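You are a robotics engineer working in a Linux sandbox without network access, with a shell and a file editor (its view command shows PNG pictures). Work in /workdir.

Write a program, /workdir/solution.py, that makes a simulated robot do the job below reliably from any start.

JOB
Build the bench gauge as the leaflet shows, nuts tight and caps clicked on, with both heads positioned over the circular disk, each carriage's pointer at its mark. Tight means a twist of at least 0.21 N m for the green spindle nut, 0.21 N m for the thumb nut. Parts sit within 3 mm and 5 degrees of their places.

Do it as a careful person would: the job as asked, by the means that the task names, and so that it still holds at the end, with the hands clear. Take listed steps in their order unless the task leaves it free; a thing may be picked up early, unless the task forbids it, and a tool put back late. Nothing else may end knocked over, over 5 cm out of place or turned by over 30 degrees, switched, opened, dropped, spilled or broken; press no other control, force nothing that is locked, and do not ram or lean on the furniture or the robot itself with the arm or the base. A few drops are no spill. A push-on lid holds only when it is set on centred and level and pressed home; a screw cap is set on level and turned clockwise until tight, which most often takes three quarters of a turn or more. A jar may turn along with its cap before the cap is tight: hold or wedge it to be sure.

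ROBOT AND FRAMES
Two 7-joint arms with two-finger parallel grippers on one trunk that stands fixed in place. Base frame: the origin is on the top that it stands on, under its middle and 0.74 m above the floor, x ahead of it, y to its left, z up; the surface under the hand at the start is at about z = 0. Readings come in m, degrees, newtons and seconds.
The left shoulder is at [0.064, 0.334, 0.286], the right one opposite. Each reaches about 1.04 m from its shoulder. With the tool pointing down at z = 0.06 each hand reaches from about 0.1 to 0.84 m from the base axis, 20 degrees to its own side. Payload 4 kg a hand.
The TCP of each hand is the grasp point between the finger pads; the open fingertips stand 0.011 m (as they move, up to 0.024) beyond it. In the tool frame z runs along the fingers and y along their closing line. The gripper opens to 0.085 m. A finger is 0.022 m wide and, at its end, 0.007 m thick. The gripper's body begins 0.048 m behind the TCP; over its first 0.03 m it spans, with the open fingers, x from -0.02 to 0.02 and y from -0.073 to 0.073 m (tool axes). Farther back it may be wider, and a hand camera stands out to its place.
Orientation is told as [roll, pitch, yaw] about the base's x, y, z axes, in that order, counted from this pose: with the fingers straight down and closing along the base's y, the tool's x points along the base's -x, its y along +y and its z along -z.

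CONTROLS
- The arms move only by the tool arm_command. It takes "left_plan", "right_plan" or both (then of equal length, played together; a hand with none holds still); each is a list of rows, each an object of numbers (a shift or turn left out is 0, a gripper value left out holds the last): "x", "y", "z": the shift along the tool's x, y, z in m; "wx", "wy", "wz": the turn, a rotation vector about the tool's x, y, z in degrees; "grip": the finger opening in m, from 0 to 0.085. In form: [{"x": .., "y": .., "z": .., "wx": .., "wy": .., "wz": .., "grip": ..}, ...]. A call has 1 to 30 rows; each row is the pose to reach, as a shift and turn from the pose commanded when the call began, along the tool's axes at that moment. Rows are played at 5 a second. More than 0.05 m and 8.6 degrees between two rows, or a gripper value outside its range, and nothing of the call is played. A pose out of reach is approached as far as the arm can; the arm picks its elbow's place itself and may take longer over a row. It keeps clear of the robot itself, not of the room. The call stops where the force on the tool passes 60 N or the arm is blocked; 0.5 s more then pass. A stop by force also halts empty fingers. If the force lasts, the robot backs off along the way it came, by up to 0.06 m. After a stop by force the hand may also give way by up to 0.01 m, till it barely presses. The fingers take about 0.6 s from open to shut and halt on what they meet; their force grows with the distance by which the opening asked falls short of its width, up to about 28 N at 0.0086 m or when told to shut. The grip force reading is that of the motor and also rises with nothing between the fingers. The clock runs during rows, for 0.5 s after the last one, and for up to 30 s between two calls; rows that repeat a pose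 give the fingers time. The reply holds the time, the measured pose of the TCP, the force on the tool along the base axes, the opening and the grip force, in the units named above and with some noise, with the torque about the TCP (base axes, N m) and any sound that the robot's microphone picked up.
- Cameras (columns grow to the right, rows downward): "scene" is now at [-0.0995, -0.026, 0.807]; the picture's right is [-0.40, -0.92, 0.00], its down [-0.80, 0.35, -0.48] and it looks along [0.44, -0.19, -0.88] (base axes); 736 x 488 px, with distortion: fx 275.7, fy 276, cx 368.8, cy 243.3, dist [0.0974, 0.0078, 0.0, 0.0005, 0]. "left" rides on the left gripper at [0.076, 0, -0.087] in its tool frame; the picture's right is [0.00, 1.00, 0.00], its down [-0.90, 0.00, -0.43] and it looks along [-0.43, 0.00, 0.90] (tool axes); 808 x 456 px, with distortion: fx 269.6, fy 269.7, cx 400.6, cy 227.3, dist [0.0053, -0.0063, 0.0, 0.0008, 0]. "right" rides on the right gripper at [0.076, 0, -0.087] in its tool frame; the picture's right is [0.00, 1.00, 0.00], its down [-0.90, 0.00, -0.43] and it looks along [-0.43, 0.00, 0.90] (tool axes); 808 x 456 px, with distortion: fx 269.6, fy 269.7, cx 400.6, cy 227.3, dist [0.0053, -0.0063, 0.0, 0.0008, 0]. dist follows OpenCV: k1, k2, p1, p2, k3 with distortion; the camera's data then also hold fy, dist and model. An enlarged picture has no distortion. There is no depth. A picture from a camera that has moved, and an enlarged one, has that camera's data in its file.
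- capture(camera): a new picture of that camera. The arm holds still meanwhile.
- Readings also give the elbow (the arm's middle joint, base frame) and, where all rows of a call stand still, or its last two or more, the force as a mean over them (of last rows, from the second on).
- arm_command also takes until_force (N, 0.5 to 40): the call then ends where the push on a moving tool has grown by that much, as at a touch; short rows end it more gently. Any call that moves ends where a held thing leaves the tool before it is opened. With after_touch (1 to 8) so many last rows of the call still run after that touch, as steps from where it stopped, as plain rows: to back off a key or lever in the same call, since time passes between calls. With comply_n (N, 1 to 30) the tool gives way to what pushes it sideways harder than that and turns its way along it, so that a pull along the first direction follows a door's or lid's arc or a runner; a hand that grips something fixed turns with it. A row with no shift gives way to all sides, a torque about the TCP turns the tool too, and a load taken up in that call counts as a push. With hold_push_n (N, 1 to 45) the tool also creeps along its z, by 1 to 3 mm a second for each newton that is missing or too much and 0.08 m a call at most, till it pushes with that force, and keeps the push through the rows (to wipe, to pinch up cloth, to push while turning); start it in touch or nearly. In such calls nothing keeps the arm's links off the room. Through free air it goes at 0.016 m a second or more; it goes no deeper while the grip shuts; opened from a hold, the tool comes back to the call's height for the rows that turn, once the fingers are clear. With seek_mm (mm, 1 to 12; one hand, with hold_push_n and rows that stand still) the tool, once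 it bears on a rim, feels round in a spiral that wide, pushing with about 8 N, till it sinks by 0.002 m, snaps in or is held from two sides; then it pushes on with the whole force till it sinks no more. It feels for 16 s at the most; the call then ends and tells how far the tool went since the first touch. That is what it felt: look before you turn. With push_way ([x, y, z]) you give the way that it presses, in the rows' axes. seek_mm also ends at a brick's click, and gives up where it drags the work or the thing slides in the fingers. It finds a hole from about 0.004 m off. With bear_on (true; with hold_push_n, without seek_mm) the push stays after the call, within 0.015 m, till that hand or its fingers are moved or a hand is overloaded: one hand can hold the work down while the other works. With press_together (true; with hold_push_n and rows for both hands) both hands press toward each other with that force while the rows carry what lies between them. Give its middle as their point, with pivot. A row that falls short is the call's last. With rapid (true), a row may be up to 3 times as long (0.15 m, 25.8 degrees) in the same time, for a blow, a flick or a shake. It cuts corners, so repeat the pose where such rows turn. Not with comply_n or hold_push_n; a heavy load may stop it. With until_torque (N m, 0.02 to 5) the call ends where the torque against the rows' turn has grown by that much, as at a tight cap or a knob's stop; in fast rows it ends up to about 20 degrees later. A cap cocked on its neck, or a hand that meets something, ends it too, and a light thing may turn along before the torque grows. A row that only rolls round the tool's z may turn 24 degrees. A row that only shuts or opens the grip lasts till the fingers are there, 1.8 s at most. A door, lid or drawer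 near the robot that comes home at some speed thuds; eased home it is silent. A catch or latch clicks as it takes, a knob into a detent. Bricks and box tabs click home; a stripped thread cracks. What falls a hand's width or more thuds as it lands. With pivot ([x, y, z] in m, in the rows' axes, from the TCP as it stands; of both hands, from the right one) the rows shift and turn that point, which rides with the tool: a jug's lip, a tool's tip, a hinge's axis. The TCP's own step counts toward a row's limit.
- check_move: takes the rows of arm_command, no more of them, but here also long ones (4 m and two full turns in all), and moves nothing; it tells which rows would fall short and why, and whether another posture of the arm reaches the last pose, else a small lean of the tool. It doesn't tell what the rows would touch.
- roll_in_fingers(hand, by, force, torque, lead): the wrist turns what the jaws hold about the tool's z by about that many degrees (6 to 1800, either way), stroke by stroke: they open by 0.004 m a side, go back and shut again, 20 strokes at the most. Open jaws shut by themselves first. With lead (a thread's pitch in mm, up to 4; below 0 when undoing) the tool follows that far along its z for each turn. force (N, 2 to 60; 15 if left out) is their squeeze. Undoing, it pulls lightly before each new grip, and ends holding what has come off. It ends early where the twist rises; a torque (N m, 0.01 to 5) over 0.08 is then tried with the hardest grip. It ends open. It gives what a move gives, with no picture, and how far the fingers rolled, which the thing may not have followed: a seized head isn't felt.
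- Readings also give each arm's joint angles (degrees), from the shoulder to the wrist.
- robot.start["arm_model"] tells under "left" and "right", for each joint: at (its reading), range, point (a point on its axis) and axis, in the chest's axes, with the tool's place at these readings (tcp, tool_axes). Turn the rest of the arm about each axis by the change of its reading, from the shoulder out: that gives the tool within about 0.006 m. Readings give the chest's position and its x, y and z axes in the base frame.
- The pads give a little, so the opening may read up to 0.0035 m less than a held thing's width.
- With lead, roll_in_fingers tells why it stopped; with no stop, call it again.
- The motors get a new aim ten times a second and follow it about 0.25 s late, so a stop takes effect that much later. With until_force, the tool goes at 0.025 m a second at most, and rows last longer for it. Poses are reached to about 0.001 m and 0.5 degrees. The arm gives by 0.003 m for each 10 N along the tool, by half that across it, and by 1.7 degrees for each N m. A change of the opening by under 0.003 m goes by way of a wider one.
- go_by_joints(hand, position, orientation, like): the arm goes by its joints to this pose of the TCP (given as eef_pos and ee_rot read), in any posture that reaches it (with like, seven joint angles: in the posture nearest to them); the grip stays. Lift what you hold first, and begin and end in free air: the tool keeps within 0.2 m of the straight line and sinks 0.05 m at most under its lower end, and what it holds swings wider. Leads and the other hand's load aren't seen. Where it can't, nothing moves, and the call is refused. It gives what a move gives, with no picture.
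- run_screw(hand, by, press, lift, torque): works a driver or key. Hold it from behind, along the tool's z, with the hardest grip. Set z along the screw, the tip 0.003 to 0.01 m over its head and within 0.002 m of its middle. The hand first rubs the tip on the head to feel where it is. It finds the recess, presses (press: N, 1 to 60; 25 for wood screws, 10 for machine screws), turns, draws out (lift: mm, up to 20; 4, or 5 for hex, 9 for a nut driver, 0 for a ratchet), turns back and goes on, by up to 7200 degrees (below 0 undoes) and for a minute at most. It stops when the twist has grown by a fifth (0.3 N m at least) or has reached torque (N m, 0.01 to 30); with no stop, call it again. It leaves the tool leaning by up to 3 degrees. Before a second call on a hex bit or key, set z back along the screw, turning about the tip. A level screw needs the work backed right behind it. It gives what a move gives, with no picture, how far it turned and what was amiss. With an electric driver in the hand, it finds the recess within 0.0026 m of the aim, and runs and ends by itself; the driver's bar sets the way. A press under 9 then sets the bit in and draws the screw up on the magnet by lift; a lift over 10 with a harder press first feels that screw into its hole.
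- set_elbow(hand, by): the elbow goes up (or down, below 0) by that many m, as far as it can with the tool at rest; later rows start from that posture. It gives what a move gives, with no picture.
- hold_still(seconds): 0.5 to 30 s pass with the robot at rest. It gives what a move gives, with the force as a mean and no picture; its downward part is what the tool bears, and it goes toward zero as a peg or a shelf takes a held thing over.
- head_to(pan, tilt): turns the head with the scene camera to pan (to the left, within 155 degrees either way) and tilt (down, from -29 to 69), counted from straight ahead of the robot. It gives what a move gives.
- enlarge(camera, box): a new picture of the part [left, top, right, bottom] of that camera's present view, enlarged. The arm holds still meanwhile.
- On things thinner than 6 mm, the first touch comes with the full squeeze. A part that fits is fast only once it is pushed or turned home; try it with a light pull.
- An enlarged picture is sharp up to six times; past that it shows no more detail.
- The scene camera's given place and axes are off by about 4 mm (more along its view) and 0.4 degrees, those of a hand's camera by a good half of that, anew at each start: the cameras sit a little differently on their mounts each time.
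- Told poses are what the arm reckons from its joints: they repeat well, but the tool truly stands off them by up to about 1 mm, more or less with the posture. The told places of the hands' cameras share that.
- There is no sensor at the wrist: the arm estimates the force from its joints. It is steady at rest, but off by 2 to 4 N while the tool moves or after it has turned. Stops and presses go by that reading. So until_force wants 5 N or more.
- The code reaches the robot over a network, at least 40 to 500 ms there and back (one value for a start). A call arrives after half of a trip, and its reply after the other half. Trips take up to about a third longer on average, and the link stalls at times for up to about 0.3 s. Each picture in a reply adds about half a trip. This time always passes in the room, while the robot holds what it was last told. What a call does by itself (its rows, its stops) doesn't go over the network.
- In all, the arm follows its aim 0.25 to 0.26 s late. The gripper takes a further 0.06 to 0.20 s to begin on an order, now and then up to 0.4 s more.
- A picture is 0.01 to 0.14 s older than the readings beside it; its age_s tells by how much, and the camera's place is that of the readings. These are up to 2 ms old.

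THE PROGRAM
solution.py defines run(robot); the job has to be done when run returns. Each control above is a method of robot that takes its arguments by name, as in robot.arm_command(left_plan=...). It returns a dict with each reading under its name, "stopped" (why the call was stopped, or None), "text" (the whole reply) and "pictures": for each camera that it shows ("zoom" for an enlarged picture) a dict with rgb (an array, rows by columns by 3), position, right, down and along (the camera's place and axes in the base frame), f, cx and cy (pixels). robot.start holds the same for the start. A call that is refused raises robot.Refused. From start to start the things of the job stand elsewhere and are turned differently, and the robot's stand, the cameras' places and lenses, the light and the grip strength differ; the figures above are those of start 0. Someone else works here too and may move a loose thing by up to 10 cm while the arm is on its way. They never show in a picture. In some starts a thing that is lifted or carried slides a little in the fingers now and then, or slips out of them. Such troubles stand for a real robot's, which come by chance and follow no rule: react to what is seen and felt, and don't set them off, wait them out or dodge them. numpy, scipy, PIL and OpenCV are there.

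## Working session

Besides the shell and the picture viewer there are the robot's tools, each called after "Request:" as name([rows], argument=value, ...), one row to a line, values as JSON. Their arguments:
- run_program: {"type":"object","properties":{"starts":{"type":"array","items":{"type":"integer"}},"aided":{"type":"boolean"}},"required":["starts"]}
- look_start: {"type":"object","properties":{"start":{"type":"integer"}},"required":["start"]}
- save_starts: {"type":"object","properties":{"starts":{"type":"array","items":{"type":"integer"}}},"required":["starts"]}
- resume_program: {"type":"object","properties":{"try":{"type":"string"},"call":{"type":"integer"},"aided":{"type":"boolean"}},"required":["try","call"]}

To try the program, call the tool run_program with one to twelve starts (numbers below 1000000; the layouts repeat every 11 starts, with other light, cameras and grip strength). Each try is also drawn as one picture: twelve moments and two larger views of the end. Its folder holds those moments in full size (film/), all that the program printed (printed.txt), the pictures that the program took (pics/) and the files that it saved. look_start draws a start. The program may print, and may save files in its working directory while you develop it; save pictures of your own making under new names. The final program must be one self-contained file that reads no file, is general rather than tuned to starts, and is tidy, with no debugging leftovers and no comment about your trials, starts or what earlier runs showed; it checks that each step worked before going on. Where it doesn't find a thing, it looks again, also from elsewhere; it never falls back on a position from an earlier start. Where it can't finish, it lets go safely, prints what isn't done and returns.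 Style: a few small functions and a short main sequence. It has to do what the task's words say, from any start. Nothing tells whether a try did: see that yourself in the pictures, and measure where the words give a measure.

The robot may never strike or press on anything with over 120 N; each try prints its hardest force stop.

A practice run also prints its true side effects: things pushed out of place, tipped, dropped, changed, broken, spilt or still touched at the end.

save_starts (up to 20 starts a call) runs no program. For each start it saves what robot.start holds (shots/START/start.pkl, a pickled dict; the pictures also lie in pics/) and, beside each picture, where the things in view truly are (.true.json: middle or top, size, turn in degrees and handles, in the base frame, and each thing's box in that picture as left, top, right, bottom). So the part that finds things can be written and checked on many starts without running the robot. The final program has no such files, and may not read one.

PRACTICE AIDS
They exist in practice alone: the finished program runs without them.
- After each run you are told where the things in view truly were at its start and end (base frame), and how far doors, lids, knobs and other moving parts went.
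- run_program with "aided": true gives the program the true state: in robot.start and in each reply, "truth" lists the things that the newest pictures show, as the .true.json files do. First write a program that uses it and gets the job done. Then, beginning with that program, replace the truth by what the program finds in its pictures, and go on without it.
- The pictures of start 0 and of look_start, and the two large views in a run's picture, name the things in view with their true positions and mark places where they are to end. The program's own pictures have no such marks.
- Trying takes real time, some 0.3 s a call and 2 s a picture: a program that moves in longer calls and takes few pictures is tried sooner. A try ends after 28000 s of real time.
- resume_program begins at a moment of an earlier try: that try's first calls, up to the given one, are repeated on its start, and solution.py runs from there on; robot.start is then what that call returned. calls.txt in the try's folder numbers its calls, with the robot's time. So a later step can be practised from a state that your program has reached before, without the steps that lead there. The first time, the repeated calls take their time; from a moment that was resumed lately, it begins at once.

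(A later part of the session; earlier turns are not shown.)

```bash
cd /workdir; cat dev/f_find.py dev/g_cell.py
```

```text
# ---------------------------------------------------------------- finding things in pictures

SURE = 0.40                             # the least score of a thing that is really there
SLIDES = np.array([[MM, 0, 0, 0, 0, 0], [0, MM, 0, 0, 0, 0]])
RISE = np.array([[0, 0, MM, 0, 0, 0]])
SPIN = np.array([[0, 0, 0, 0, 0, 1.5]])


def in_sight(rows, kind, pose, view, room):
    """Those rows of a thing's outline that the view shows, and their share of all that face the camera."""
    points = pose.of(rows[:, :3])
    facing = ~Room(placed(kind.solids, pose)).hides(points, view.origin)
    free = facing & view.shows(points) & ~(room + view.hand).hides(points, view.origin)
    return rows[free], free.sum() / max(facing.sum(), 1)


def outline_in(view, kind, pose, room):
    return in_sight(kind.outline(pose.inverse().of(view.origin)), kind, pose, view, room)


def paint_in(view, kind, pose, room):
    """Whether a thing has its colour, at each point of its paint that the view shows at more than a glance."""
    points = pose.of(in_sight(kind.paint, kind, pose, view, room)[0][:, :3])
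    nearer = points + 5 * MM * unit(view.origin - pose.of(kind.middle))
    return view.sample(view.mask(kind.colour), points[Room(placed(kind.solids, pose)).distance(nearer) > 1 * MM])


def fit(kind, pose, views, room, moves):
    """The thing near a pose that suits the views best, scored by its edges, its colour and how much is seen."""
    for blurs in ((4.0, 2.0), (1.2,)):
        sights = [(view, *outline_in(view, kind, pose, room)) for view in views]
        sights = [sight for sight in sights if sight[2] > 0.2]
        if not sights:
            return Thing(kind, pose, 0.0)
        seeing, outlines, shares = zip(*sights)
        scale = np.mean([view.grain(pose.at) for view in seeing]) / MM
        pose, score = refine(seeing, outlines, pose, moves * scale, pose.of(kind.middle), blurs)
    paint = np.concatenate([paint_in(view, kind, pose, room) for view in seeing])
    coloured = paint.mean() if len(paint) else 0.5
    return Thing(kind, pose, kind.gain * score * min(1, 0.3 + coloured) * min(1, max(shares) / 0.55))


def right_way_up(thing, views, room):
    """The thing as it is or end for end, whichever puts its foot where the views show the edge that only a foot has."""
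    kind = thing.kind
    if kind.sole is None:
        return thing

    def evidence(pose):
        soles = [(view, in_sight(kind.sole, kind, pose, view, room)[0]) for view in views
                 if angle_between(pose.at - view.origin, pose.axes[:, 2]) < 70]
        return sum(max(agreement(view, moved(sole * size, pose), 1.2) for size in (0.85, 0.93, 1, 1.05)) - 0.22
                   for view, sole in soles if len(sole) > 8)

    turned = fit(kind, thing.pose @ Pose(kind.height * UP, turn(Y, 180)), views, room, SLIDES)
    return turned if evidence(turned.pose) > evidence(thing.pose) else thing


def standing(kind):
    """The poses in which a thing may stand on a level surface at the origin."""
    return [Pose(np.zeros(3)).spun(yaw) for yaw in np.arange(0, kind.period or 1, 4)]


def tipped(kind):
    """The poses in which it may lie there."""
    return [Pose(foot * UP, turn(UP, yaw) @ turn(Y, tilt)) for tilt, foot in kind.rests_on
            for yaw in range(0, 1 if tilt == 180 else 360, 10)]


def leaning(kind, yaw, tilt):
    """The poses in which it may rest there with one side raised on something."""
    poses = [Pose(np.zeros(3), turn(heading(way), tilt) @ turn(UP, yaw)) for way in range(0, 360, 30)]
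    return [pose + -pose.of(kind.skin)[:, 2].min() * UP for pose in poses]


def level_moves(kind, pose):
    return np.vstack([SLIDES, SPIN]) if kind.period or pose.lying else SLIDES


def free_moves(kind, pose):
    tilts = np.c_[np.zeros((2, 3)), pose.axes.T[:2] * 0.08 / kind.size]
    return np.vstack([SLIDES, RISE, tilts, SPIN][:3 + bool(kind.period)])


def best(things):
    return max(things, key=lambda thing: thing.score)


def match(kind, poses, view, room, half, tries=1):
    """The best fit among some poses of a thing, each free to slide by half."""
    outlines = [moved(outline_in(view, kind, pose, room)[0], pose) for pose in poses]
    usable = [k for k, outline in enumerate(outlines) if len(outline) > max(0.5 * max(map(len, outlines)), 15)]
    if not usable:
        return Thing(kind, poses[0], 0.0)
    found = search(view, [outlines[k] for k in usable], poses[usable[0]].of(kind.middle), half, tries)
    starts = [poses[usable[k]] + shift for k, shift in found]
    return best(fit(kind, pose, [view], room, level_moves(kind, pose)) for pose in starts)


def match_at(kind, attitudes, pixel, ground, view, room, tries=1):
    """The best fit of a thing that rests at the height of ground with its middle seen near a pixel."""
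    poses = [pose + (view.on_level(pixel, ground + pose.of(kind.middle)[2]) - pose.of(kind.middle))
             for pose in attitudes]
    return match(kind, poses, view, room, 6 * MM + 0.5 * min(kind.radius, 0.025), tries)


def propped(thing, views, room):
    """The best fit of a flat thing, near where it seems to be, as resting aslant on something."""
    kind, yaw, pixel = thing.kind, bearing(thing.pose.axes[:, 0]), views[0].pixel(thing.middle)
    starts = [match_at(kind, leaning(kind, yaw, tilt), pixel, ground, views[0], room)
              for tilt, ground in ((7, 0), (14, 0), (22, 0), (32, 0), (3, 0.01), (10, 0.01), (3, 0.022), (10, 0.022))]
    starts.sort(key=lambda start: -start.score)
    return best(fit(kind, start.pose, views, room, free_moves(kind, start.pose)) for start in starts[:3])


def grounds(view, pixel, room):
    """The heights of the level surfaces on which something seen at a pixel may rest."""
    end = view.on_level(pixel, -0.01)
    hit = view.origin + room.reach(view.origin[None], end[None])[0] * (end - view.origin)
    return [0.0, hit[2]] if hit[2] > 5 * MM and room.distance(hit + 3 * MM * UP) > 2 * MM else [0.0]


def on_bench(point):
    return bool(np.all((point[:2] > BENCH[0]) & (point[:2] < BENCH[1])))


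def leads(kind, view, centre, half, ground=0.0):
    """Pixels at which a kind of thing may be: patches of its colour, or else places with the edges of its top."""
    if kind.colour in HUES:
        area = np.prod(np.ptp(kind.paint[:, :2], axis=0)) / view.grain(centre) ** 2
        pixels = [pixel for pixel, size in view.blobs(kind.colour) if 0.03 * area < size < 9 * area]
    else:
        rows = kind.outline(UP)
        top = rows[np.abs(rows[:, 2] - kind.middle[2]) < 0.1 * MM]
        poses = [pose + at_height(centre, ground) for pose in standing(kind)]
        middle = poses[0].of(kind.middle)
        pixels = [view.pixel(middle + shift)
                  for _, shift in search(view, [moved(top, pose) for pose in poses], middle, half, kind.count + 2)]
    return [pixel for pixel in pixels if on_bench(view.on_level(pixel, ground + kind.middle[2]))]


def sightings(kind, view, room, centre, half, fallen=False):
    """All things of a kind that a view seems to show; a flat one that has fallen may rest aslant or on its edge."""
    found = []
    for pixel in leads(kind, view, centre, half):
        for ground in grounds(view, pixel, room):
            level = match_at(kind, standing(kind), pixel, ground, view, room)
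            found.append(level)
            if kind.rests_on and level.score < 0.6:
                found.append(match_at(kind, tipped(kind), pixel, ground, view, room))
            if fallen and kind.flat and 0.12 < level.score < 0.6:
                found += [thing for thing in [propped(level, [view], room)] if thing.score > max(level.score + 0.1, 0.55)]
    for edge in sightings(EDGEWISE, view, room, centre, half) if fallen and kind is BRACKET else ():
        found.append(Thing(kind, edge.pose @ Pose(vec(0, 6, 18) * MM, turn(X, 90)), edge.score))
    return [thing for thing in found if thing.score > SURE + 0.08 * (thing.pose.tilt > 30)]


def overlap(a, b):
    """Whether two sightings claim the same place; a head may hang in the rack."""
    if RACK in (a.kind, b.kind) and {a.kind, b.kind} & set(HEADS):
        return False
    return any(Room(one.solids).distance(other.pose.of(other.kind.skin * 0.8 + 0.2 * other.kind.middle)).min() < -1 * MM
               for one, other in ((a, b), (b, a))) or length(a.middle - b.middle) < 8 * MM


# ---------------------------------------------------------------- the work cell

SURVEY = {"right": [(0.42, -0.30), (0.40, -0.60), (0.17, -0.60), (0.11, -0.38), (0.08, -0.17)],
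          "left": [(0.42, 0.06), (0.17, 0.10)]}


class Cell:
    """The two arms and all that is known about the bench."""

    def __init__(self, robot):
        self.arms = {side: Arm(robot, side) for side in ("right", "left")}
        self.gauge = None
        self.things = []
        self.grips = []                     # the grips that were tried for the part at hand
        self.last_seen = {}                 # for each kind, where one of it went missing
        self.chance = np.random.default_rng(0)

    def room(self, without=()):
        """All solids, less those of some things."""
        stand = placed(STAND + FLANGE.solids, self.gauge) if self.gauge else []
        return Room(SURROUNDINGS + stand + [s for thing in self.things if thing not in without for s in thing.solids])

    def bare(self):
        """The solids of the bench and of the gauge as far as it is built."""
        return self.room([thing for thing in self.things if not thing.fitted])

    def all(self, kind):
        return [thing for thing in self.things if thing.kind is kind]

    def rise(self, arm):
        """Bring the hand to the travelling height; where no way is clear, feel the way up while righting it."""
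        if arm.pose.at[2] > HIGH - 0.03:
            return
        steep = arm.aim.tilt < 155
        for way in islice(ascents(arm, arm.aim, arm.width, self.room(), (0, 0.5, 1) if steep else (0,)), 6):
            if not steep or arm.reaches(way[1:]):
                arm.follow([*way[1:], way[-1]], step=0.09, swing=16.0, rapid=True)
                break
        for share in (0.3, 0.6, 1):
            if arm.pose.at[2] < HIGH - 0.03:
                clear = righted(arm.aim.backed(0.02), share / 2) + 0.03 * UP
                arm.follow([clear, overhead(arm, righted(clear, share))], step=0.01, swing=4.0, until_force=15)
        if arm.pose.at[2] < HIGH - 0.03:
            raise Mishap(f"the {arm.side} arm cannot rise")

    def leap(self, arm, pose):
        """Rise and go by the joints; where the robot finds no way, by way of a place ahead of the shoulder."""
        self.rise(arm)
        try:
            arm.jump(pose)
        except Mishap:
            outward = unit(at_height(arm.aim.at - arm.chain.shoulder, 0))
            arm.go([Pose(at_height(arm.chain.shoulder, 0.4) + 0.36 * outward, arm.aim.axes)])
            arm.jump(pose)

    def park(self, arm):
        if not arm.parked:
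            outward = 50 * np.sign(arm.chain.shoulder[1])
            self.leap(arm, Pose(at_height(arm.chain.shoulder, 0.38) + 0.36 * heading(outward), tool(outward + 180)))
            arm.parked = True

    def travel(self, arm, way, opening):
        """Bring an empty hand down a way that begins at the travelling height."""
        for other in self.arms.values():
            if other is not arm:
                self.park(other)
        arm.parked = False
        goal, room = way[-1], self.room()
        near = length(goal.at - arm.aim.at) < 0.35 and arm.aim.degrees_to(goal) < 65
        near = near and abs(arm.reading("joint angles")[2]) < 20 and arm.spares_wall([goal], REAR + 0.05)
        if near and passable(arm, [arm.aim, goal], OPEN, room, 12 * MM):
            return arm.hurry([goal], opening)
        self.leap(arm, way[0])
        if not arm.reaches(way[1:]):
            raise Mishap(f"the {arm.side} arm cannot come down there")
        arm.hurry(way[1:], opening)

    def view(self, point, back, span, arms=None, unlike=(), side=UP):
        """A picture of a point, from back above it, by the first of the arms that finds a place to see it from."""
        for arm in arms or sorted(self.arms.values(), key=lambda a: apart(a.chain.shoulder, point) + 0.25 * a.parked):
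            ways = viewpoints(arm, point, back, self.bare(), unlike, side)
            for way in islice((way for way in ways if passable(arm, way, OPEN, self.room())), 3):
                try:
                    self.travel(arm, way, OPEN)
                    return arm.look(point, span)
                except Mishap as mishap:
                    print(mishap)
        return None

    def admit(self, found):
        """Take the best sightings as things, as far as any of their kinds are missing."""
        for thing in sorted(found, key=lambda t: -t.score):
            if len(self.all(thing.kind)) < thing.kind.count and not any(overlap(thing, known) for known in self.things):
                self.things.append(thing)

    def lose(self, thing, place):
        self.things = [other for other in self.things if other is not thing]
        self.last_seen[thing.kind] = place

    def missing(self, kinds):
        return [kind for kind in kinds if len(self.all(kind)) < kind.count]


def find_gauge(cell):
    """Place the gauge roughly by its two carriages."""
    found = []
    for point in (vec(0.27, -0.22, 0), vec(0.3, -0.5, 0), vec(0.3, 0.05, 0), vec(0.36, -0.25, 0), vec(0.18, -0.2, 0)):
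        view = cell.view(point, 0.38, 0.45, [cell.arms["right"]])
        for kind in CARRIAGES.values() if view else ():
            found += sightings(kind, view, cell.bare(), point, 0.3)
        if {thing.kind for thing in found} == set(CARRIAGES.values()):
            cell.admit(found)
            blue, red = (cell.all(CARRIAGES[colour])[0] for colour in ("blue", "red"))
            blue.fitted = red.fitted = True
            rail = Pose((blue.pose.at + red.pose.at) / 2).spun(bearing(blue.pose.at - red.pose.at) - 90)
            cell.gauge = Pose(rail.of(-RAIL * X), rail.axes)
            return
    raise Failed("the gauge was not found")


def calibration_ways(arm, flange, room):
    """Poses all round the spindle, near and far, leaning toward the arm as far as its reach asks."""
    toward = bearing(flange - arm.chain.shoulder)
    for yaw, back in ((90, 0.26), (90, 0.15), (180, 0.15), (180, 0.26), (270, 0.26), (270, 0.15)):
        for tip in (0, -10, 10, -20, 20, -30):
            pose = Pose(flange, turn(heading(toward + 90), tip) @ tool(toward + yaw)).backed(back)
            way = passable(arm, [pose], OPEN, room, 10 * MM) and ascent(arm, pose, OPEN, room)
            if way:
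                yield way[::-1]
                break


def finger_sights(arm):
    """Corners of the open fingers, with the pixels at which the camera sees them."""
    edges = finger_edges()
    view = arm.look(arm.pose.of(edges[:, :3].mean(0)), 0.085)
    hand = Pose(view.origin, view.axes) @ CAMERA.inverse()
    guesses = (hand @ Pose(vec(*shift) * MM) for shift in product(range(-6, 7), range(-6, 7), range(-9, 10, 2)))
    guess = max(guesses, key=lambda pose: agreement(view, moved(edges, pose), 4.0))
    seen, score = refine([view], [edges], guess, np.diag([0.15 * MM] * 3 + [0.25] * 3), guess.of(edges[:, :3].mean(0)),
                         (2.6, 1.2, 1.2))
    corners = np.array(list(product(*zip(edges[:, :3].min(0), edges[:, :3].max(0)))))
    log('fingers', round(score, 2), hand.inverse().of(seen.at) / MM, swing_between(hand.axes, seen.axes))
    return [(view, view.pixel(seen.of(corner)), hand.of(corner)) for corner in corners] if score > 0.6 else []


def calibrate(cell, arm):
    """Find the error of a camera's mount, and where its arm reckons the spindle, from the flange and the fingers."""
    flanges, fingers, pose, half = [], [], cell.gauge, 0.05
    room = Room(SURROUNDINGS + placed(STAND[2:], cell.gauge))
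    for way in calibration_ways(arm, cell.gauge.of(FLANGE.middle), cell.room()):
        cell.travel(arm, way, OPEN)
        fingers = fingers or finger_sights(arm)
        view = arm.look(pose.of(FLANGE.middle), 0.07 + 2 * half)
        near = match(FLANGE, [pose], view, room, half)
        flange = fit(FLANGE, near.pose, [view], room + placed(STAND[:2], near.pose), np.vstack([SLIDES, 3 * RISE]))
        log('flange', show(flange))
        if flange.score > SURE:
            flanges.append((view, view.pixel(flange.middle)))
            pose, half = Pose(at_height(near.pose.at, 0), pose.axes), 0.012

    def misfit(x):
        sights = [(*sight, 0.2 * MM) for sight in fingers] + [(*sight, x[6:], 0.3 * MM) for sight in flanges]
        seen = [(View(view.picture, x[:6]).pixel(point) - pixel) * view.grain(point) / doubt
                for view, pixel, point, doubt in sights]
        return np.r_[np.ravel(seen), x[:3] / (2.5 * MM), x[3:6] / 0.0045, (x[8] - FLANGE.height) / (0.7 * MM)]

    if len(flanges) < 4:
        raise Failed(f"the {arm.side} camera did not see the spindle often enough")
    result = least_squares(misfit, np.r_[np.zeros(6), pose.of(FLANGE.middle)], x_scale=MM, loss="soft_l1")
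    arm.fix = result.x[:6]
    return at_height(result.x[6:], 0)


def survey(cell, side, eyes):
    """Look over one arm's part of the bench, from other places than before; returns what is seen."""
    found = []
    for place in SURVEY[side]:
        point = vec(*place, 0)
        view = cell.view(point, 0.32, 0.36, [cell.arms[side]], eyes.setdefault(place, []))
        if view:
            eyes[place].append(view.origin)
            for kind in cell.missing((*LOOSE, RACK)):
                found += sightings(kind, view, cell.room(cell.all(kind)), point, 0.27, kind in cell.last_seen)
    return found


def take_stock(cell):
    """Find the gauge, calibrate both cameras on it, and find the parts."""
    find_gauge(cell)
    right, left = cell.arms["right"], cell.arms["left"]
    cell.gauge = Pose(calibrate(cell, right), cell.gauge.axes)
    eyes = {}
    found = survey(cell, "right", eyes)
    left.bias = calibrate(cell, left) - cell.gauge.at
    left.aim = left.aim + -left.bias
    cell.admit(found + survey(cell, "left", eyes))
    for side in ("left", "right") * 2:
        if cell.missing(LOOSE):
            cell.admit(survey(cell, side, eyes))
    for thing in [thing for kind in HEADS for thing in cell.all(kind) if thing.score < 0.6]:
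        thing.pose = best([thing, measure(cell, thing)]).pose


def look_again(cell):
    """Measure the heads anew; forget the small loose parts and look over the whole bench for them."""
    cell.things = [thing for thing in cell.things if thing.fitted or thing.kind in (RACK, *HEADS)]
    for thing in [thing for thing in cell.things if thing.kind in HEADS and not thing.fitted]:
        found = measure(cell, thing)
        if found.score > SURE:
            thing.pose = found.pose
        else:
            cell.lose(thing, thing.pose.at)
    eyes = {}
    for _ in range(2):
        if cell.missing(LOOSE):
            cell.admit(survey(cell, "right", eyes) + survey(cell, "left", eyes))


def hunt(cell, kind):
    """Look for a missing thing: round the place where it was last, and then all over the bench."""
    if kind in cell.last_seen:
        above = at_height(cell.last_seen[kind], 0.5)
        place = above - cell.room().reach(above[None], above[None] - 0.6 * UP)[0] * 0.6 * UP
        eyes = []
        while len(eyes) < 3 and cell.missing([kind]):
            view = cell.view(place, 0.26, 0.28, unlike=eyes)
            if view is None:
                break
            eyes.append(view.origin)
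            cell.admit(sightings(kind, view, cell.room(cell.all(kind)), place, 0.2, True))
    eyes = {}
    for side in ("right", "left") * 2:
        if cell.missing([kind]):
            cell.admit(survey(cell, side, eyes))
    if all(thing.fitted for thing in cell.all(kind)):
        look_again(cell)
    if all(thing.fitted for thing in cell.all(kind)):
        raise Failed(f"the {kind.name} was not found")


def two_views(cell, thing, views):
    """Pictures of a thing from two sides; of a small one that lies, from its two ends."""
    kind, views = thing.kind, list(views)
    middle = thing.pose.of(kind.height / 2 * UP)
    ends = thing.pose.axes[:, 2] * (kind.sole is not None and thing.pose.lying)
    for side in (UP + ends, UP - ends)[len(views):]:
        view = cell.view(middle, 0.13 + kind.height / 2, 0.05 + kind.size,
                         unlike=[v.origin for v in views] or [middle + UP], side=side)
        views += [view] if view else []
    if not views:
        raise Mishap(f"there is no place to see the {kind.name} from")
    return views


def sunken(thing, room):
    """Whether a small thing's lowest points would be inside what it rests on."""
    points = thing.pose.of(thing.kind.skin)
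    lowest = points[points[:, 2] < thing.lowest + 1 * MM]
    return thing.kind.sole is not None and np.median(room.distance(lowest)) < -2.5 * MM


def located(thing, views, room):
    """A thing's whole pose, with its height and tilt, from pictures of it."""
    kind = thing.kind
    starts = [match(kind, [thing.pose + z * UP], views[0], room, 0.012) for z in (0, 0.006, 0.012, -0.006)]
    if kind.sole is not None and thing.pose.tilt > 30:
        groups = [standing(kind)] + [tipped(kind)[k:k + 4] for k in range(0, 37, 4)]
        others = [match_at(kind, group, view.pixel(thing.middle), thing.lowest, view, room, 2)
                  for group in groups for view in views]
        starts += sorted(others, key=lambda other: -other.score)[:4]
    fits = [fit(kind, start.pose, views, room, free_moves(kind, start.pose)) for start in starts]
    if kind.flat and best(fits).score < 0.5 and not thing.pose.lying:
        fits.append(propped(thing, views, room))
    found = right_way_up(best([other for other in fits if not sunken(other, room)] or fits), views, room)
    for tilt, foot in ((0, 0.0), (180, kind.height)):
        if abs(found.pose.tilt - tilt) < 4 and found.pose.at[2] < foot + 4 * MM:
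            level = Pose(at_height(found.middle, foot), turn(UP, bearing(found.pose.axes[:, 1]) - 90) @ turn(Y, tilt))
            return fit(kind, level, views, room, level_moves(kind, level))
    return found


def measure(cell, thing, views=()):
    """A thing as seen from two sides; from two more if it lies another way than was thought."""
    room = cell.room([thing])
    found = located(thing, two_views(cell, thing, views), room)
    if found.pose.lying and abs(found.pose.axes[:, 2] @ thing.pose.axes[:, 2]) < 0.8:
        return located(found, two_views(cell, found, ()), room)
    return found
```

```bash
cd /workdir; sed -n 1,330p dev/h_hand.py
```

```text
# ---------------------------------------------------------------- choosing a grasp

HOVER = 0.08                            # the hand looks at a thing from so far before it grips
LET_GO = 0.008                          # how much the fingers open to let go
# How far the hand leans, and whether it closes on the thing askew.
GRIP_STYLES = [(0, False), (15, False), (30, False), (0, True), (15, True), (45, False), (30, True), (55, False),
               (45, True), (55, True), *((lean, False) for lean in (75, 90, 110, 135, 125, 180, 165, 145))]


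@dataclass
class Site:
    """Where a thing belongs; entry is how far above that its foot clears what it goes onto."""
    pose: Pose
    entry: float = 0.0

    def holds(self, pose):
        """Whether a thing at that pose has gone on, if not all the way."""
        return apart(pose.at, self.pose.at) < 5 * MM and pose.tilt < 10 and abs(self.short(pose)) < self.entry - 1 * MM

    def short(self, pose):
        return pose.at[2] - self.pose.at[2]


@dataclass
class Plan:
    arm: Arm
    start: Pose                         # the thing's pose, spun about its axis to suit the grasp
    grasp: Pose                         # the tool in the thing's frame
    opening: float
    skew: Pose                          # the fingers close from so far off that grasp, and bring the thing in line
    site: Site = None
    way: list = None                    # from high up to where the hand looks; empty if there is none
    approach: list = None               # from there to the grip

    @property
    def grip(self):
        return self.start @ self.grasp @ self.skew


def alike(kind, pose):
    """The poses that make no difference to a thing."""
    if pose.lying:
        pose = Pose(pose.at, turn(UP, bearing(pose.axes[:, 2])) @ turn(Y, pose.tilt))
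        return [pose, pose.spun(180)]
    return [pose.spun(spin) for spin in np.arange(0, 360, kind.period or 15)]


def skew_limits(thing):
    """How far to one side, and how far tipped sideways, the fingers may close on a thing."""
    kind = thing.kind
    if kind.height > 0.025 or thing.pose.tilt > 30:
        return 0.0, 0.0
    return 0.016, min(np.degrees(np.arcsin((kind.height - 6 * MM) / (kind.width + 12 * MM))), 20)


def skew_of(kind, offset, angle):
    pad = (tip_reach(kind.width) - 7 * MM) * UP
    return Pose(pad + offset * Y, turn(X, angle)) @ Pose(-pad)


def grasp_of(thing, yaw, lean, tips, spot, skew):
    """The tool's pose in a thing's frame, with the lower corner of the pads on it but clear of its support."""
    kind, axes = thing.kind, tool(yaw, lean)
    point, width = vec(spot, 0, (tips + 7) * MM), kind.girth(tips * MM)
    pad = vec(-8 * MM * np.sin(np.radians(lean)), 0, tip_reach(width) - 7 * MM)
    if thing.pose.tilt > 150:           # upside down, its widest part is low: slanting pads reach farther over it
        point = point + 1.4 * max(kind.radius - 9 * MM, 0) * at_height(axes[:, 2], 0)
    grasp = Pose(point - axes @ pad, axes)
    corners = np.array(list(product((-0.011, 0.011), (-width / 2 - 0.011, width / 2 + 0.011), [tip_reach(width)])))
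    start = min(alike(kind, thing.pose), key=lambda pose: (pose @ grasp).axes[2, 2])
    lacking = thing.lowest + 2 * MM - (start @ grasp @ skew).of(corners)[:, 2].min()
    return grasp + max(lacking, 0) * start.axes[2]


def ease(arm, pose, opening, room, extra=0.0):
    """A cost for a pose of the hand, by posture and by how crowded it is there; None if it cannot be taken."""
    if pose.axes[2, 2] > -0.5 or not STRETCH[0] < arm.chain.stretch(pose) < STRETCH[1]:
        return None
    left = gaps(pose, opening, room)
    angles = arm.chain.posture(pose) if left.min() >= 0 else None
    if angles is None:
        return None
    return extra + strain(arm, pose, angles) + 0.03 * abs(angles[6]) + 1.5 * np.exp(-left / (4 * MM)).sum()


def best_few(options, count=4):
    return sorted((option for option in options if option[0] is not None), key=lambda option: option[0])[:count]


def plain_grips(cell, thing, size, skewed):
    """For each grasp with a lean of that size: its cost, and the best few ways to get it, each with a cost."""
    kind, room, (offset, angle) = thing.kind, cell.room(), skew_limits(thing)
    yaws = {0: (0,), 120: range(0, 120, 15), 360: (0, 180)}[kind.period]
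    skews = [(offset, 0), (0, angle), (-offset, 0), (0, -angle)] * (offset > 0) if skewed else [(0, 0)]
    for arm, lean, yaw, tips, spot, (aside, roll) in product(cell.arms.values(), {size, -size}, yaws,
                                                             kind.holds(size), kind.spots, skews):
        skew = skew_of(kind, aside, roll)
        grasp = grasp_of(thing, yaw, lean, tips, spot, skew)
        ways = ((Plan(arm, pose, grasp, kind.span(grasp) + spare + 2 * abs(aside), skew), 8 * (spare < 0.01))
                for pose, spare in product(alike(kind, thing.pose), (0.014, 0.007)))
        picks = ((ease(arm, plan.grip, plan.opening, room, cost), plan) for plan, cost in ways if plan.opening <= OPEN)
        yield 6 * kind.tips.index(tips) + 6 * kind.spots.index(spot) + 4 * arm.parked, best_few(picks)


def roomiest(cell, stance, low, high, count):
    """For each arm, settings within bounds that leave the hand most room; stance tells pose, opening and cost."""
    room = cell.room()

    def cramp(settings):
        pose, opening, cost = stance(np.clip(settings, low, high))
        left = np.minimum(gaps(pose, opening, room), 0.01)
        return cost + np.log(np.exp(-left / MM).sum()) + 300 * max(pose.axes[2, 2] + 0.51, 0)

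    seeds = sorted(cell.chance.uniform(low, high, (110 * count, len(low))), key=cramp)[:11 * count]
    for arm in cell.arms.values():
        for seed in islice((seed for seed in seeds if arm.chain.posture(stance(seed)[0]) is not None), count):
            steps = np.minimum(0.3 * (high - low), 10) * np.sign(high + low - 2 * seed)
            options = dict(initial_simplex=np.vstack([seed, seed + np.diag(steps)]), maxfev=25 * len(low))
            yield arm, np.clip(minimize(cramp, seed, method="Nelder-Mead", options=options).x, low, high)


def tuned_grips(cell, thing):
    """The same for a tight corner, from grasps that are tuned for room."""
    kind, (offset, angle), most = thing.kind, skew_limits(thing), thing.pose.tilt + 60

    def plan_for(arm, settings):
        yaw, lean, tips, spot, aside, roll = settings
        skew, tips = skew_of(kind, aside, roll), min(kind.holds(lean), key=lambda listed: abs(listed - tips))
        grasp = grasp_of(thing, 180 * round(yaw / 180) if kind.period == 360 else yaw, lean, tips, spot, skew)
        return Plan(arm, thing.pose, grasp, min(kind.span(grasp) + 0.007 + 2 * abs(aside), OPEN), skew)

    def stance(settings):
        plan = plan_for(None, settings)
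        return plan.grip, plan.opening, 0

    low = vec(-20, -most, min(kind.tips), min(kind.spots), -offset, -angle)
    high = vec(380, most, max(kind.tips), max(kind.spots), offset, angle)
    for plan in (plan_for(*found) for found in roomiest(cell, stance, low, high, 8)):
        yield 0, best_few([(ease(plan.arm, plan.grip, plan.opening, cell.room()), plan)])


def grip_rounds(cell, thing):
    """Lists of the grips that the room allows, those with the least lean first."""
    for grips in (*(plain_grips(cell, thing, *style) for style in GRIP_STYLES), tuned_grips(cell, thing)):
        yield [(habit, picks) for habit, picks in grips if picks]


def plans(cell, thing, rounds, sites):
    """Ways to take a thing to one of the sites, a few from each round of grips."""
    kind, room, emptied = thing.kind, cell.room(), cell.room([thing])
    for grips in rounds if sites else ():
        options = []
        for habit, picks in grips:
            arm, grasp = picks[0][1].arm, picks[0][1].grasp
            opening = kind.span(grasp) + LET_GO
            places = best_few((ease(arm, pose @ grasp, opening, emptied, 20 * apart(pose.at, thing.pose.at)),
                               Site(pose, site.entry)) for site in sites for pose in alike(kind, site.pose))
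            options += [(habit + cost, plan, places) for cost, plan in picks if places and plan.way != []]
        given = []
        for _, plan, places in sorted(options, key=lambda option: option[0] + option[2][0][0])[:16]:
            novel = all(plan.arm is not other.arm or plan.grip.degrees_to(other.grip) > 25 for other in given)
            if novel and len(given) < 3 and (plan.way or lead_in(plan, kind, room)):
                plan.site = next((site for _, site in places if can_deliver(plan, site, kind, emptied)), None)
                if plan.site:
                    given.append(plan)
                    yield plan


def above(site, grasp):
    return site.pose @ grasp + (site.entry + 0.01) * UP


def lead_in(plan, kind, room):
    """Find the way down to a grip, with a place on it from which the camera sees the thing."""
    arm, grip, top = plan.arm, plan.grip, plan.start.of(kind.paint[:, :3] * 0.9) + 0.004 * UP
    others = Room([solid for solid in room.solids if length(solid.pose.at - plan.start.of(kind.middle)) > kind.radius])
    hover = grip.backed(HOVER)
    rising = passable(arm, [grip, hover], plan.opening, room) and ascent(arm, hover, plan.opening, room)
    rising = [grip, *rising] if rising else ascent(arm, grip, plan.opening, room)
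    dense = [grip, *between(rising, 0.01, 10)] if rising else []
    for k, pose in enumerate(dense):
        if (HOVER - 0.005 < length(pose.at - grip.at) < 0.2
                and (others + placed(PALM, pose)).hides(top, pose.of(CAMERA.at)).mean() < 0.15):
            passed = [p for p in rising if any(length(p.at - q.at) < 1e-6 for q in dense[:k])]
            plan.way, plan.approach = rising[len(passed):][::-1] + [pose], passed[::-1]
            return True
    plan.way = []
    return False


def can_deliver(plan, site, kind, room):
    """Whether there is a way from a grip to a site, with room there for the hand to let go and leave."""
    arm, end = plan.arm, site.pose @ plan.grasp
    if site.holds(plan.start):
        return plan.start.degrees_to(site.pose) < 10
    return (passable(arm, [above(site, plan.grasp), end, end.backed(HOVER)], kind.span(plan.grasp) + LET_GO, room)
            and carry_way(arm, plan.grip, above(site, plan.grasp), kind, plan.grasp, room))


def checked_way(arm, lead, site, kind, grasp, room):
    """A way from the end of some poses to a site that the robot agrees to, if need be wider round its shoulders."""
    for radius, skip in ((64, 0), (80, 0), (64, 2), (100, 0), (80, 2), (64, 3)):
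        way = carry_way(arm, lead[-1], above(site, grasp), kind, grasp, room + shoulders(radius, 285 - radius), skip)
        if way and arm.reaches(lead + way):
            return way
        if lead[-1] is not arm.aim and not arm.reaches(lead):
            break
    return None


def free_sites(cell, thing, near, tilt=0, drop=0.0):
    """Clear places on the bench where a thing can be put down and gripped from straight above."""
    kind, room, right = thing.kind, cell.room([thing]), cell.arms["right"]
    points = [vec(x, y, 0) for x in np.arange(0.22, 0.485 - kind.radius, 0.02) for y in np.arange(-0.74, 0.3, 0.02)]
    points = [p for p in points if 0.29 < right.chain.stretch(Pose(p + 0.03 * UP, DOWN)) < 0.66
              and Room(room.solids[1:]).distance(p + np.outer((0.005, 0.08, 0.15), UP)).min() > kind.radius + 0.045]
    points = sorted(points, key=lambda p: apart(p, near))
    points = points[:8:7] + [min(points, key=lambda p: apart(p, (0.33, y))) for y in (0.12, -0.58) if points]
    foot = dict(kind.rests_on).get(tilt, 0) + drop
    return [Site(Pose(p + foot * UP, turn(UP, yaw) @ turn(Y, tilt)), 0.002) for p in points
            for yaw in (range(0, 360, 45) if tilt or kind.period == 360 else (0,))]


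def headroom(point, walls):
    """A measure of the room for a hand over a point, taken over the ways that it may lean."""
    ways = np.array([tool(yaw, lean)[:, 2] for yaw, lean in product(range(0, 360, 30), (5, 15, 30, 45))])
    backs, needs = vec(0.01, 0.035, 0.07, 0.11, 0.16, 0.22), vec(0.025, 0.04, 0.06, 0.07, 0.055, 0.05)
    return np.clip((walls.distance(point - ways[:, None] * backs[:, None]) - needs).min(1), -0.05, 0.005).mean()


def outlets(cell, thing):
    """Free shifts of a thing over what it lies on that give it more headroom, the best first."""
    walls, skin = Room(cell.room([thing]).solids[1:]), thing.pose.of(thing.kind.skin)
    least, now, options = min(walls.distance(skin).min(), 4 * MM) - 1 * MM, headroom(thing.middle, walls), []

    def free(shift):
        return walls.distance(skin + shift).min() > least and on_bench(thing.middle + 1.5 * shift)

    for angle in range(0, 360, 15) if least > -5 * MM else ():
        shifts = list(takewhile(free, np.outer(np.arange(0.01, 0.085, 0.01), heading(angle))))[1::2]
        options += [(headroom(thing.middle + shift, walls) - now - 0.02 * length(shift), shift) for shift in shifts]
    return [shift for gain, shift in sorted(options, key=lambda option: -option[0]) if gain > 0]


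def falls(cell, thing):
    """The pushes that topple a flat thing from its edge, the one toward the most room first."""
    walls, skin = Room(cell.room([thing]).solids[1:]), thing.pose.of(thing.kind.skin)
    shifts = [side * 0.02 * unit(at_height(thing.pose.axes[:, 2], 0)) for side in (-1, 1)]
    return sorted(shifts, key=lambda shift: -walls.distance(skin + 1.8 * shift).min())


def pushing_poses(cell, thing, ahead, height):
    """For each arm, poses of the shut fingers just behind a thing that is to be pushed ahead, the best first."""
    own, across, points = Room(thing.solids), np.cross(UP, ahead), hand_points(0)[0]
    centre = np.average([s.pose.at for s in thing.solids], 0, [s.half.prod() for s in thing.solids])
    backs = np.outer(np.arange(-0.09, 0, 0.003), ahead)

    def stance(settings):
        pitch, roll, spin, aside = settings
        axes = turn(across, pitch) @ turn(ahead, roll) @ tool(bearing(ahead) + 90 * round(spin / 90))
        pose = Pose(centre + aside * across, axes).backed(tip_reach(0) - 5 * MM)
        pose = pose + (max(thing.lowest, 0) + height - pose.of(points)[:, 2].min()) * UP
        left = np.minimum.accumulate(own.distance(pose.of(points) + backs[:, None]).min(1))
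        back = np.interp(-4 * MM, -left, backs @ ahead)
        return pose + back * ahead, 0, 0.04 * max(pitch, 0) + 0.008 * abs(roll) + 200 * abs(aside)

    found = roomiest(cell, stance, vec(-58, -58, -44, -0.009), vec(58, 58, 314, 0.009), 3)
    stances = [(arm, *stance(settings)) for arm, settings in found]
    return [option[1:] for option in best_few(((ease(arm, pose, 0, cell.room(), 10 * cost), arm, pose)
                                               for arm, pose, _, cost in stances), 6)]


def shoves(cell, thing, shifts, height):
    """Ways to push a thing by one of the shifts: the arm, its poses from high up to the end, and that shift."""
    room, emptied, starts = cell.room(), cell.room([thing]), {}
    for shift in shifts:
        angle, stroke = round(bearing(shift)), shift + 4 * MM * unit(shift)
        if angle not in starts:
            starts[angle] = pushing_poses(cell, thing, unit(shift), height)
        for arm, pose in starts[angle]:
            way = passable(arm, [pose, pose + stroke], 0, emptied) and ascent(arm, pose, 0, room)
            if way and ascent(arm, pose + shift, 0, emptied):
                yield arm, [*way[::-1], pose + stroke], shift
                break


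# ---------------------------------------------------------------- taking and placing

class Load:
    """A thing in the fingers."""

    def __init__(self, cell, arm, thing, grasp):
        self.cell, self.arm, self.thing, self.kind, self.grasp = cell, arm, thing, thing.kind, grasp
        self.width = self.kind.span(grasp)
        self.fast = False                   # whether it may have caught on its stud or pin
        self.known = True                   # whether the last look showed how it sits in the fingers

    @property
    def pose(self):
        return self.arm.pose @ self.grasp.inverse()

    @property
    def held(self):
        return abs(self.arm.width - self.width + 1.5 * MM) < 4 * MM

    def check(self):
        """Look whether the thing has slid in the fingers, unless it is hidden, and reckon with where it is now."""
        arm, kind, expected = self.arm, self.kind, self.pose
        pivot = arm.pose.of(vec(0, 0, tip_reach(self.width) - 7 * MM))
        view = arm.look(expected.of(kind.height / 2 * UP), 0.035 + kind.size)
        room, (x, y, z) = self.cell.room([self.thing]), arm.pose.axes.T
        outline = outline_in(view, kind, expected, room)[0]
        if len(outline) < 0.5 * len(outline_in(view, kind, expected, Room(SURROUNDINGS))[0]):
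            return
        guesses = [Pose(pivot + (dx * x + dz * z) * MM, turn(y, pitch)) @ (expected + -pivot)
                   for dx, dz, pitch in product(range(-9, 10, 2), range(-5, 12, 2), range(-20, 21, 4))]
        guesses.sort(key=lambda pose: -agreement(view, moved(outline, pose), 6.0))
        moves = np.array([[*x * MM, 0, 0, 0], [*z * MM, 0, 0, 0], [0, 0, 0, *y * 0.08 / kind.size]])
        stayed = fit(kind, expected, [view], room, moves[:1])
        slid = best(fit(kind, pose, [view], room, moves) for pose in [expected, *guesses[:4]])
        log('inhand', kind.name, [(round(t.score, 2), np.round((t.pose.at - expected.at) @ arm.pose.axes / MM, 1), round(float(swing_between(expected.axes, t.pose.axes) @ (y @ expected.axes)), 1)) for t in (stayed, slid)])
        across = length(np.cross(slid.middle - expected.of(kind.middle), unit(expected.at - view.origin)))
        evident = across > 1.2 * MM or expected.degrees_to(slid.pose) > 4
        found = slid if slid.score > stayed.score + (0.12 if evident else 0.26) else stayed
        if found.score > SURE and (found is slid or length(found.pose.at - expected.at) > 0.7 * MM):
            self.grasp = found.pose.inverse() @ arm.pose
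        self.known = slid.score > 0.16
```

```bash
cd /workdir; sed -n 331,580p dev/h_hand.py
```

```text
    def fits(self, site):
        """Whether the hand has room to set the thing on a site as it holds it now, and to leave."""
        end = site.pose @ self.grasp
        return self.known and passable(self.arm, [above(site, self.grasp), end, end.backed(HOVER)], self.width + LET_GO,
                                       self.cell.room([self.thing]), -3 * MM)

    def carry(self, site):
        """Bring the thing above a site, with a look at it before a long way down and after; True if it can go on."""
        arm = self.arm
        way = checked_way(arm, [arm.aim], site, self.kind, self.grasp, self.cell.room([self.thing]))
        if way is None:
            raise Mishap(f"there is no way to carry the {self.kind.name}")
        if way[-2].at[2] - way[-1].at[2] > 0.03:
            arm.go(way[:-1], step=0.035)
            self.check()
            if not self.fits(site):
                return False
            way = [above(site, self.grasp)]
        arm.go(way, step=0.035)
        self.check()
        return self.fits(site)

    def lower(self, site, force=7):
        """Line the thing up over a site and lower it till it bears."""
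        arm, end = self.arm, site.pose @ self.grasp
        if not site.holds(self.pose):
            arm.go([end + (site.entry + 3 * MM) * UP], step=0.01, swing=4.0)
            arm.settle(end + (site.entry + 3 * MM) * UP)
        arm.follow([end + -2 * MM * UP], step=0.005, until_force=force)
        if not self.held:
            raise Mishap(f"the {self.kind.name} left the fingers")

    def feel(self, force=12):
        """Feel for the way in where the thing bears on a rim, and push it on."""
        self.arm.play([{}] * 3, hold_push_n=force, seek_mm=4, push_way=(-self.arm.pose.axes[2]).tolist())
        self.arm.reaim()

    def release(self):
        """Let go and draw back to where the camera sees the thing."""
        arm, self.thing.pose = self.arm, self.pose
        arm.grip(self.width + LET_GO)
        arm.reaim()
        if not arm.follow([arm.aim.backed(0.025)], step=0.013):
            arm.follow([arm.aim.backed(HOVER - 0.025)] * 2)

    def abandon(self):
        """Lower the thing on what lies under it and let go; it has to be found anew."""
        place = self.pose.at
        if self.held:
            self.arm.follow([self.arm.aim + -self.arm.aim.at[2] * UP], step=0.005, until_force=6)
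            self.release()
        else:
            self.arm.grip(self.width + LET_GO)
        self.cell.lose(self.thing, place)


def close_look(cell, arm, thing):
    """A thing found anew near where it is thought to be, from where the hand is."""
    kind = thing.kind
    view = arm.look(thing.pose.of(kind.height / 2 * UP), 0.04 + kind.size)
    return match(kind, [thing.pose], view, cell.room([thing]), 0.008), view


def fresh_first(options, grips):
    """The plans in their order, but last those whose grip has been tried twice already."""
    stale = []
    for plan in options:
        if sum(length(plan.grip.at - grip.at) < 0.012 and plan.grip.degrees_to(grip) < 12 for grip in grips) < 2:
            yield plan
        else:
            stale.append(plan)
            if len(stale) > 3:
                break
    yield from stale


def last_look(cell, arm, thing):
    """A thing as the hand finds it before it grips: still there, and not tipped over unnoticed."""
    kind, room = thing.kind, cell.room([thing])
    found, view = close_look(cell, arm, thing)
    if kind.rests_on and not thing.measured:
        other = match_at(kind, tipped(kind), view.pixel(thing.middle), 0, view, room)
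        other = right_way_up(best([found, other]), [view], room)
        if other.score > SURE and other.pose.tilt > 30:
            thing.pose = other.pose
            raise Mishap(f"the {kind.name} lies tipped over")
    if kind.flat and not thing.measured and found.score < SURE + 0.05:
        other = propped(thing, [view], room)
        if other.score > max(found.score, SURE - 0.05) + 0.1 and other.pose.tilt > 4:
            thing.pose = other.pose
            raise Mishap(f"the {kind.name} rests aslant")
    if found.score < SURE:
        cell.lose(thing, thing.pose.at)
        raise Mishap(f"the {kind.name} is not where it was")
    return found


def take(cell, thing, options):
    """Grip a thing by the first plan that the arm can follow; returns the load and its site, or None."""
    kind, emptied = thing.kind, cell.room([thing])
    for plan in islice(fresh_first(options, cell.grips), 9):
        try:
            cell.travel(plan.arm, plan.way, plan.opening)
            if (plan.site.holds(plan.start)
                    or checked_way(plan.arm, plan.approach, plan.site, kind, plan.grasp, emptied)):
                break
        except Mishap as mishap:
            print(mishap)
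    else:
        return None
    arm, thing.pose = plan.arm, plan.start
    cell.grips.append(plan.grip)
    found = last_look(cell, arm, thing)
    log('take', show(found), 'was', show(thing), arm.side, 'lean', round(180 - plan.grasp.tilt), plan.opening)
    change, thing.pose = found.pose @ plan.start.inverse(), found.pose
    *approach, grip = [change @ pose for pose in plan.approach]
    if (apart(grip.at, plan.grip.at) > 1.5 * MM
            and not passable(arm, [arm.aim, *approach, grip], plan.opening, cell.room(), -1 * MM)):
        raise Mishap(f"the {kind.name} needs another grasp")
    approach = approach if approach and length(approach[-1].at - grip.at) < 0.025 else approach + [grip.backed(0.022)]
    tight = gaps(grip, plan.opening, emptied).min() < 3 * MM and grip.tilt < 155
    arm.go(approach, step=0.02, **({"until_force": 15} if tight else {}))
    blocked = arm.follow([grip], step=0.006, until_force=10)
    if not blocked:
        arm.settle(grip)
        arm.grip(0)
    grasp = thing.pose.inverse() @ arm.pose @ plan.skew.inverse()
    load = Load(cell, arm, thing, grasp + (grasp.axes[:, 1] @ (plan.grasp.at - grasp.at)) * grasp.axes[:, 1])
    if blocked or not load.held:
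        cell.grips += [plan.grip] * bool(blocked)
        arm.grip(plan.opening)
        arm.follow([*approach[::-1], plan.way[-1]], step=0.02)
        cell.lose(thing, thing.pose.at)
        raise Mishap(f"the fingers did not get the {kind.name}")
    return load, plan.site


def put_down(load, site):
    """Set a thing down on the bench; True if it is known to lie at the site."""
    if not load.carry(site):
        load.abandon()
        return False
    load.lower(site, force=6)
    load.release()
    foot = dict(load.kind.rests_on).get(round(site.pose.tilt, 1), 0)
    load.thing.pose = Pose(at_height(load.thing.pose.at, foot), site.pose.axes)
    return True


def get_rid_of(load):
    """After a mishap: put a thing that is still held down on the bench, or else on what lies under it."""
    arm, kind, room = load.arm, load.kind, load.cell.room([load.thing])
    for site in free_sites(load.cell, load.thing, arm.pose.at) if load.held else ():
        options = [(ease(arm, pose @ load.grasp, load.width + LET_GO, room, 0.1 * load.pose.degrees_to(pose)), pose)
                   for pose in alike(kind, site.pose)]
        for _, pose in best_few(options)[:3:2]:
            try:
                if load.held:
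                    return put_down(load, Site(pose, site.entry))
            except Mishap as mishap:
                print(mishap)
    load.abandon()


def set_aside(load, site):
    try:
        put_down(load, site)
    except Mishap:
        get_rid_of(load)
        raise


def loose(cell, kind):
    """A thing of a kind that is not fitted yet, with its pose known well enough to plan a grasp."""
    if cell.missing([kind]):
        hunt(cell, kind)
    thing = max((thing for thing in cell.all(kind) if not thing.fitted), key=lambda thing: thing.pose.at[0])
    thing.measured = kind.height > 0.05 or thing.pose.tilt > 4 or abs(thing.pose.at[2]) > 5 * MM
    if thing.measured:
        found = measure(cell, thing)
        log('measured', show(found), 'was', show(thing))
        if found.score < SURE:
            cell.lose(thing, thing.pose.at)
            raise Mishap(f"the {kind.name} is not where it was")
        thing.pose = found.pose
    return thing


def can_stand_up(cell, thing, pose):
    """Whether a thing that lay at a pose could be gripped slanting over its top end, as standing it up asks."""
    kind, room = thing.kind, cell.room([thing])
    grasps = [grasp_of(Thing(kind, pose), 0, lean, kind.tips[0], 0, Pose(np.zeros(3))) for lean in (45, -45)]
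    return any(ease(arm, option @ grasp, kind.width + 0.014, room) is not None
               for arm, option, grasp in product(cell.arms.values(), alike(kind, pose), grasps))


def stopovers(cell, thing):
    """Groups of sites for a change of grasp: upright if that can be done, else lying another way, else in the open."""
    yield free_sites(cell, thing, thing.pose.at)
    for tilt, drop in product(dict(thing.kind.rests_on[:1]), (0.001, 0.005, 0.011)):
        sites = free_sites(cell, thing, thing.pose.at, tilt, drop)
        yield [site for site in sites if angle_between(site.pose.axes[:, 2], thing.pose.axes[:, 2]) > 30
               and can_stand_up(cell, thing, site.pose)]
    if thing.pose.tilt > 150:
        yield free_sites(cell, thing, thing.pose.at, 180)
    for tilt in dict(thing.kind.rests_on[:1]):
        yield free_sites(cell, thing, thing.pose.at, tilt, 0.005)


def shove(cell, thing, shifts, height):
    """Push a thing by one of the shifts, with the fingertips so high over its support; it has to be found anew."""
    for arm, way, shift in islice(shoves(cell, thing, shifts, height), 5):
        try:
            cell.travel(arm, way[:1] * 2, 0)
        except Mishap as mishap:
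            print(mishap)
            continue
        if arm.reaches(way[1:]):
            log('shove', show(thing), arm.side, shift / MM, 'lean', round(180 - way[-1].tilt))
            cell.lose(thing, thing.middle + shift)
            if not arm.follow(way[1:-1], step=0.02, until_force=10):
                arm.follow(way[-1:], step=0.004, until_force=12)
                arm.follow([arm.aim + -6 * MM * unit(shift)])
            return cell.rise(arm)
    cell.lose(thing, thing.middle)
    raise Mishap(f"no grasp was found for the {thing.kind.name}")


def fetch(cell, thing, site):
    """Take a thing in a grasp that suits the site, after putting or pushing it elsewhere if no grasp does."""
    kind = thing.kind
    for _ in range(5):
        if kind is BRACKET and thing.pose.tilt > 60:
            shove(cell, thing, falls(cell, thing), 27 * MM)
            raise Mishap(f"the {kind.name} stood on its edge")
        rounds, *copies = tee(grip_rounds(cell, thing), 7)
        taken = take(cell, thing, plans(cell, thing, islice(rounds, 1 if kind.straight else None), [site]))
        if taken:
            return taken
        for rounds, sites in zip(copies, stopovers(cell, thing)):
            taken = take(cell, thing, plans(cell, thing, rounds, sites))
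            if taken:
                set_aside(*taken)
                break
        else:
            shove(cell, thing, outlets(cell, thing), 3.5 * MM)
        thing = loose(cell, kind)
    raise Mishap(f"the {kind.name} is not in a good grasp yet")
```

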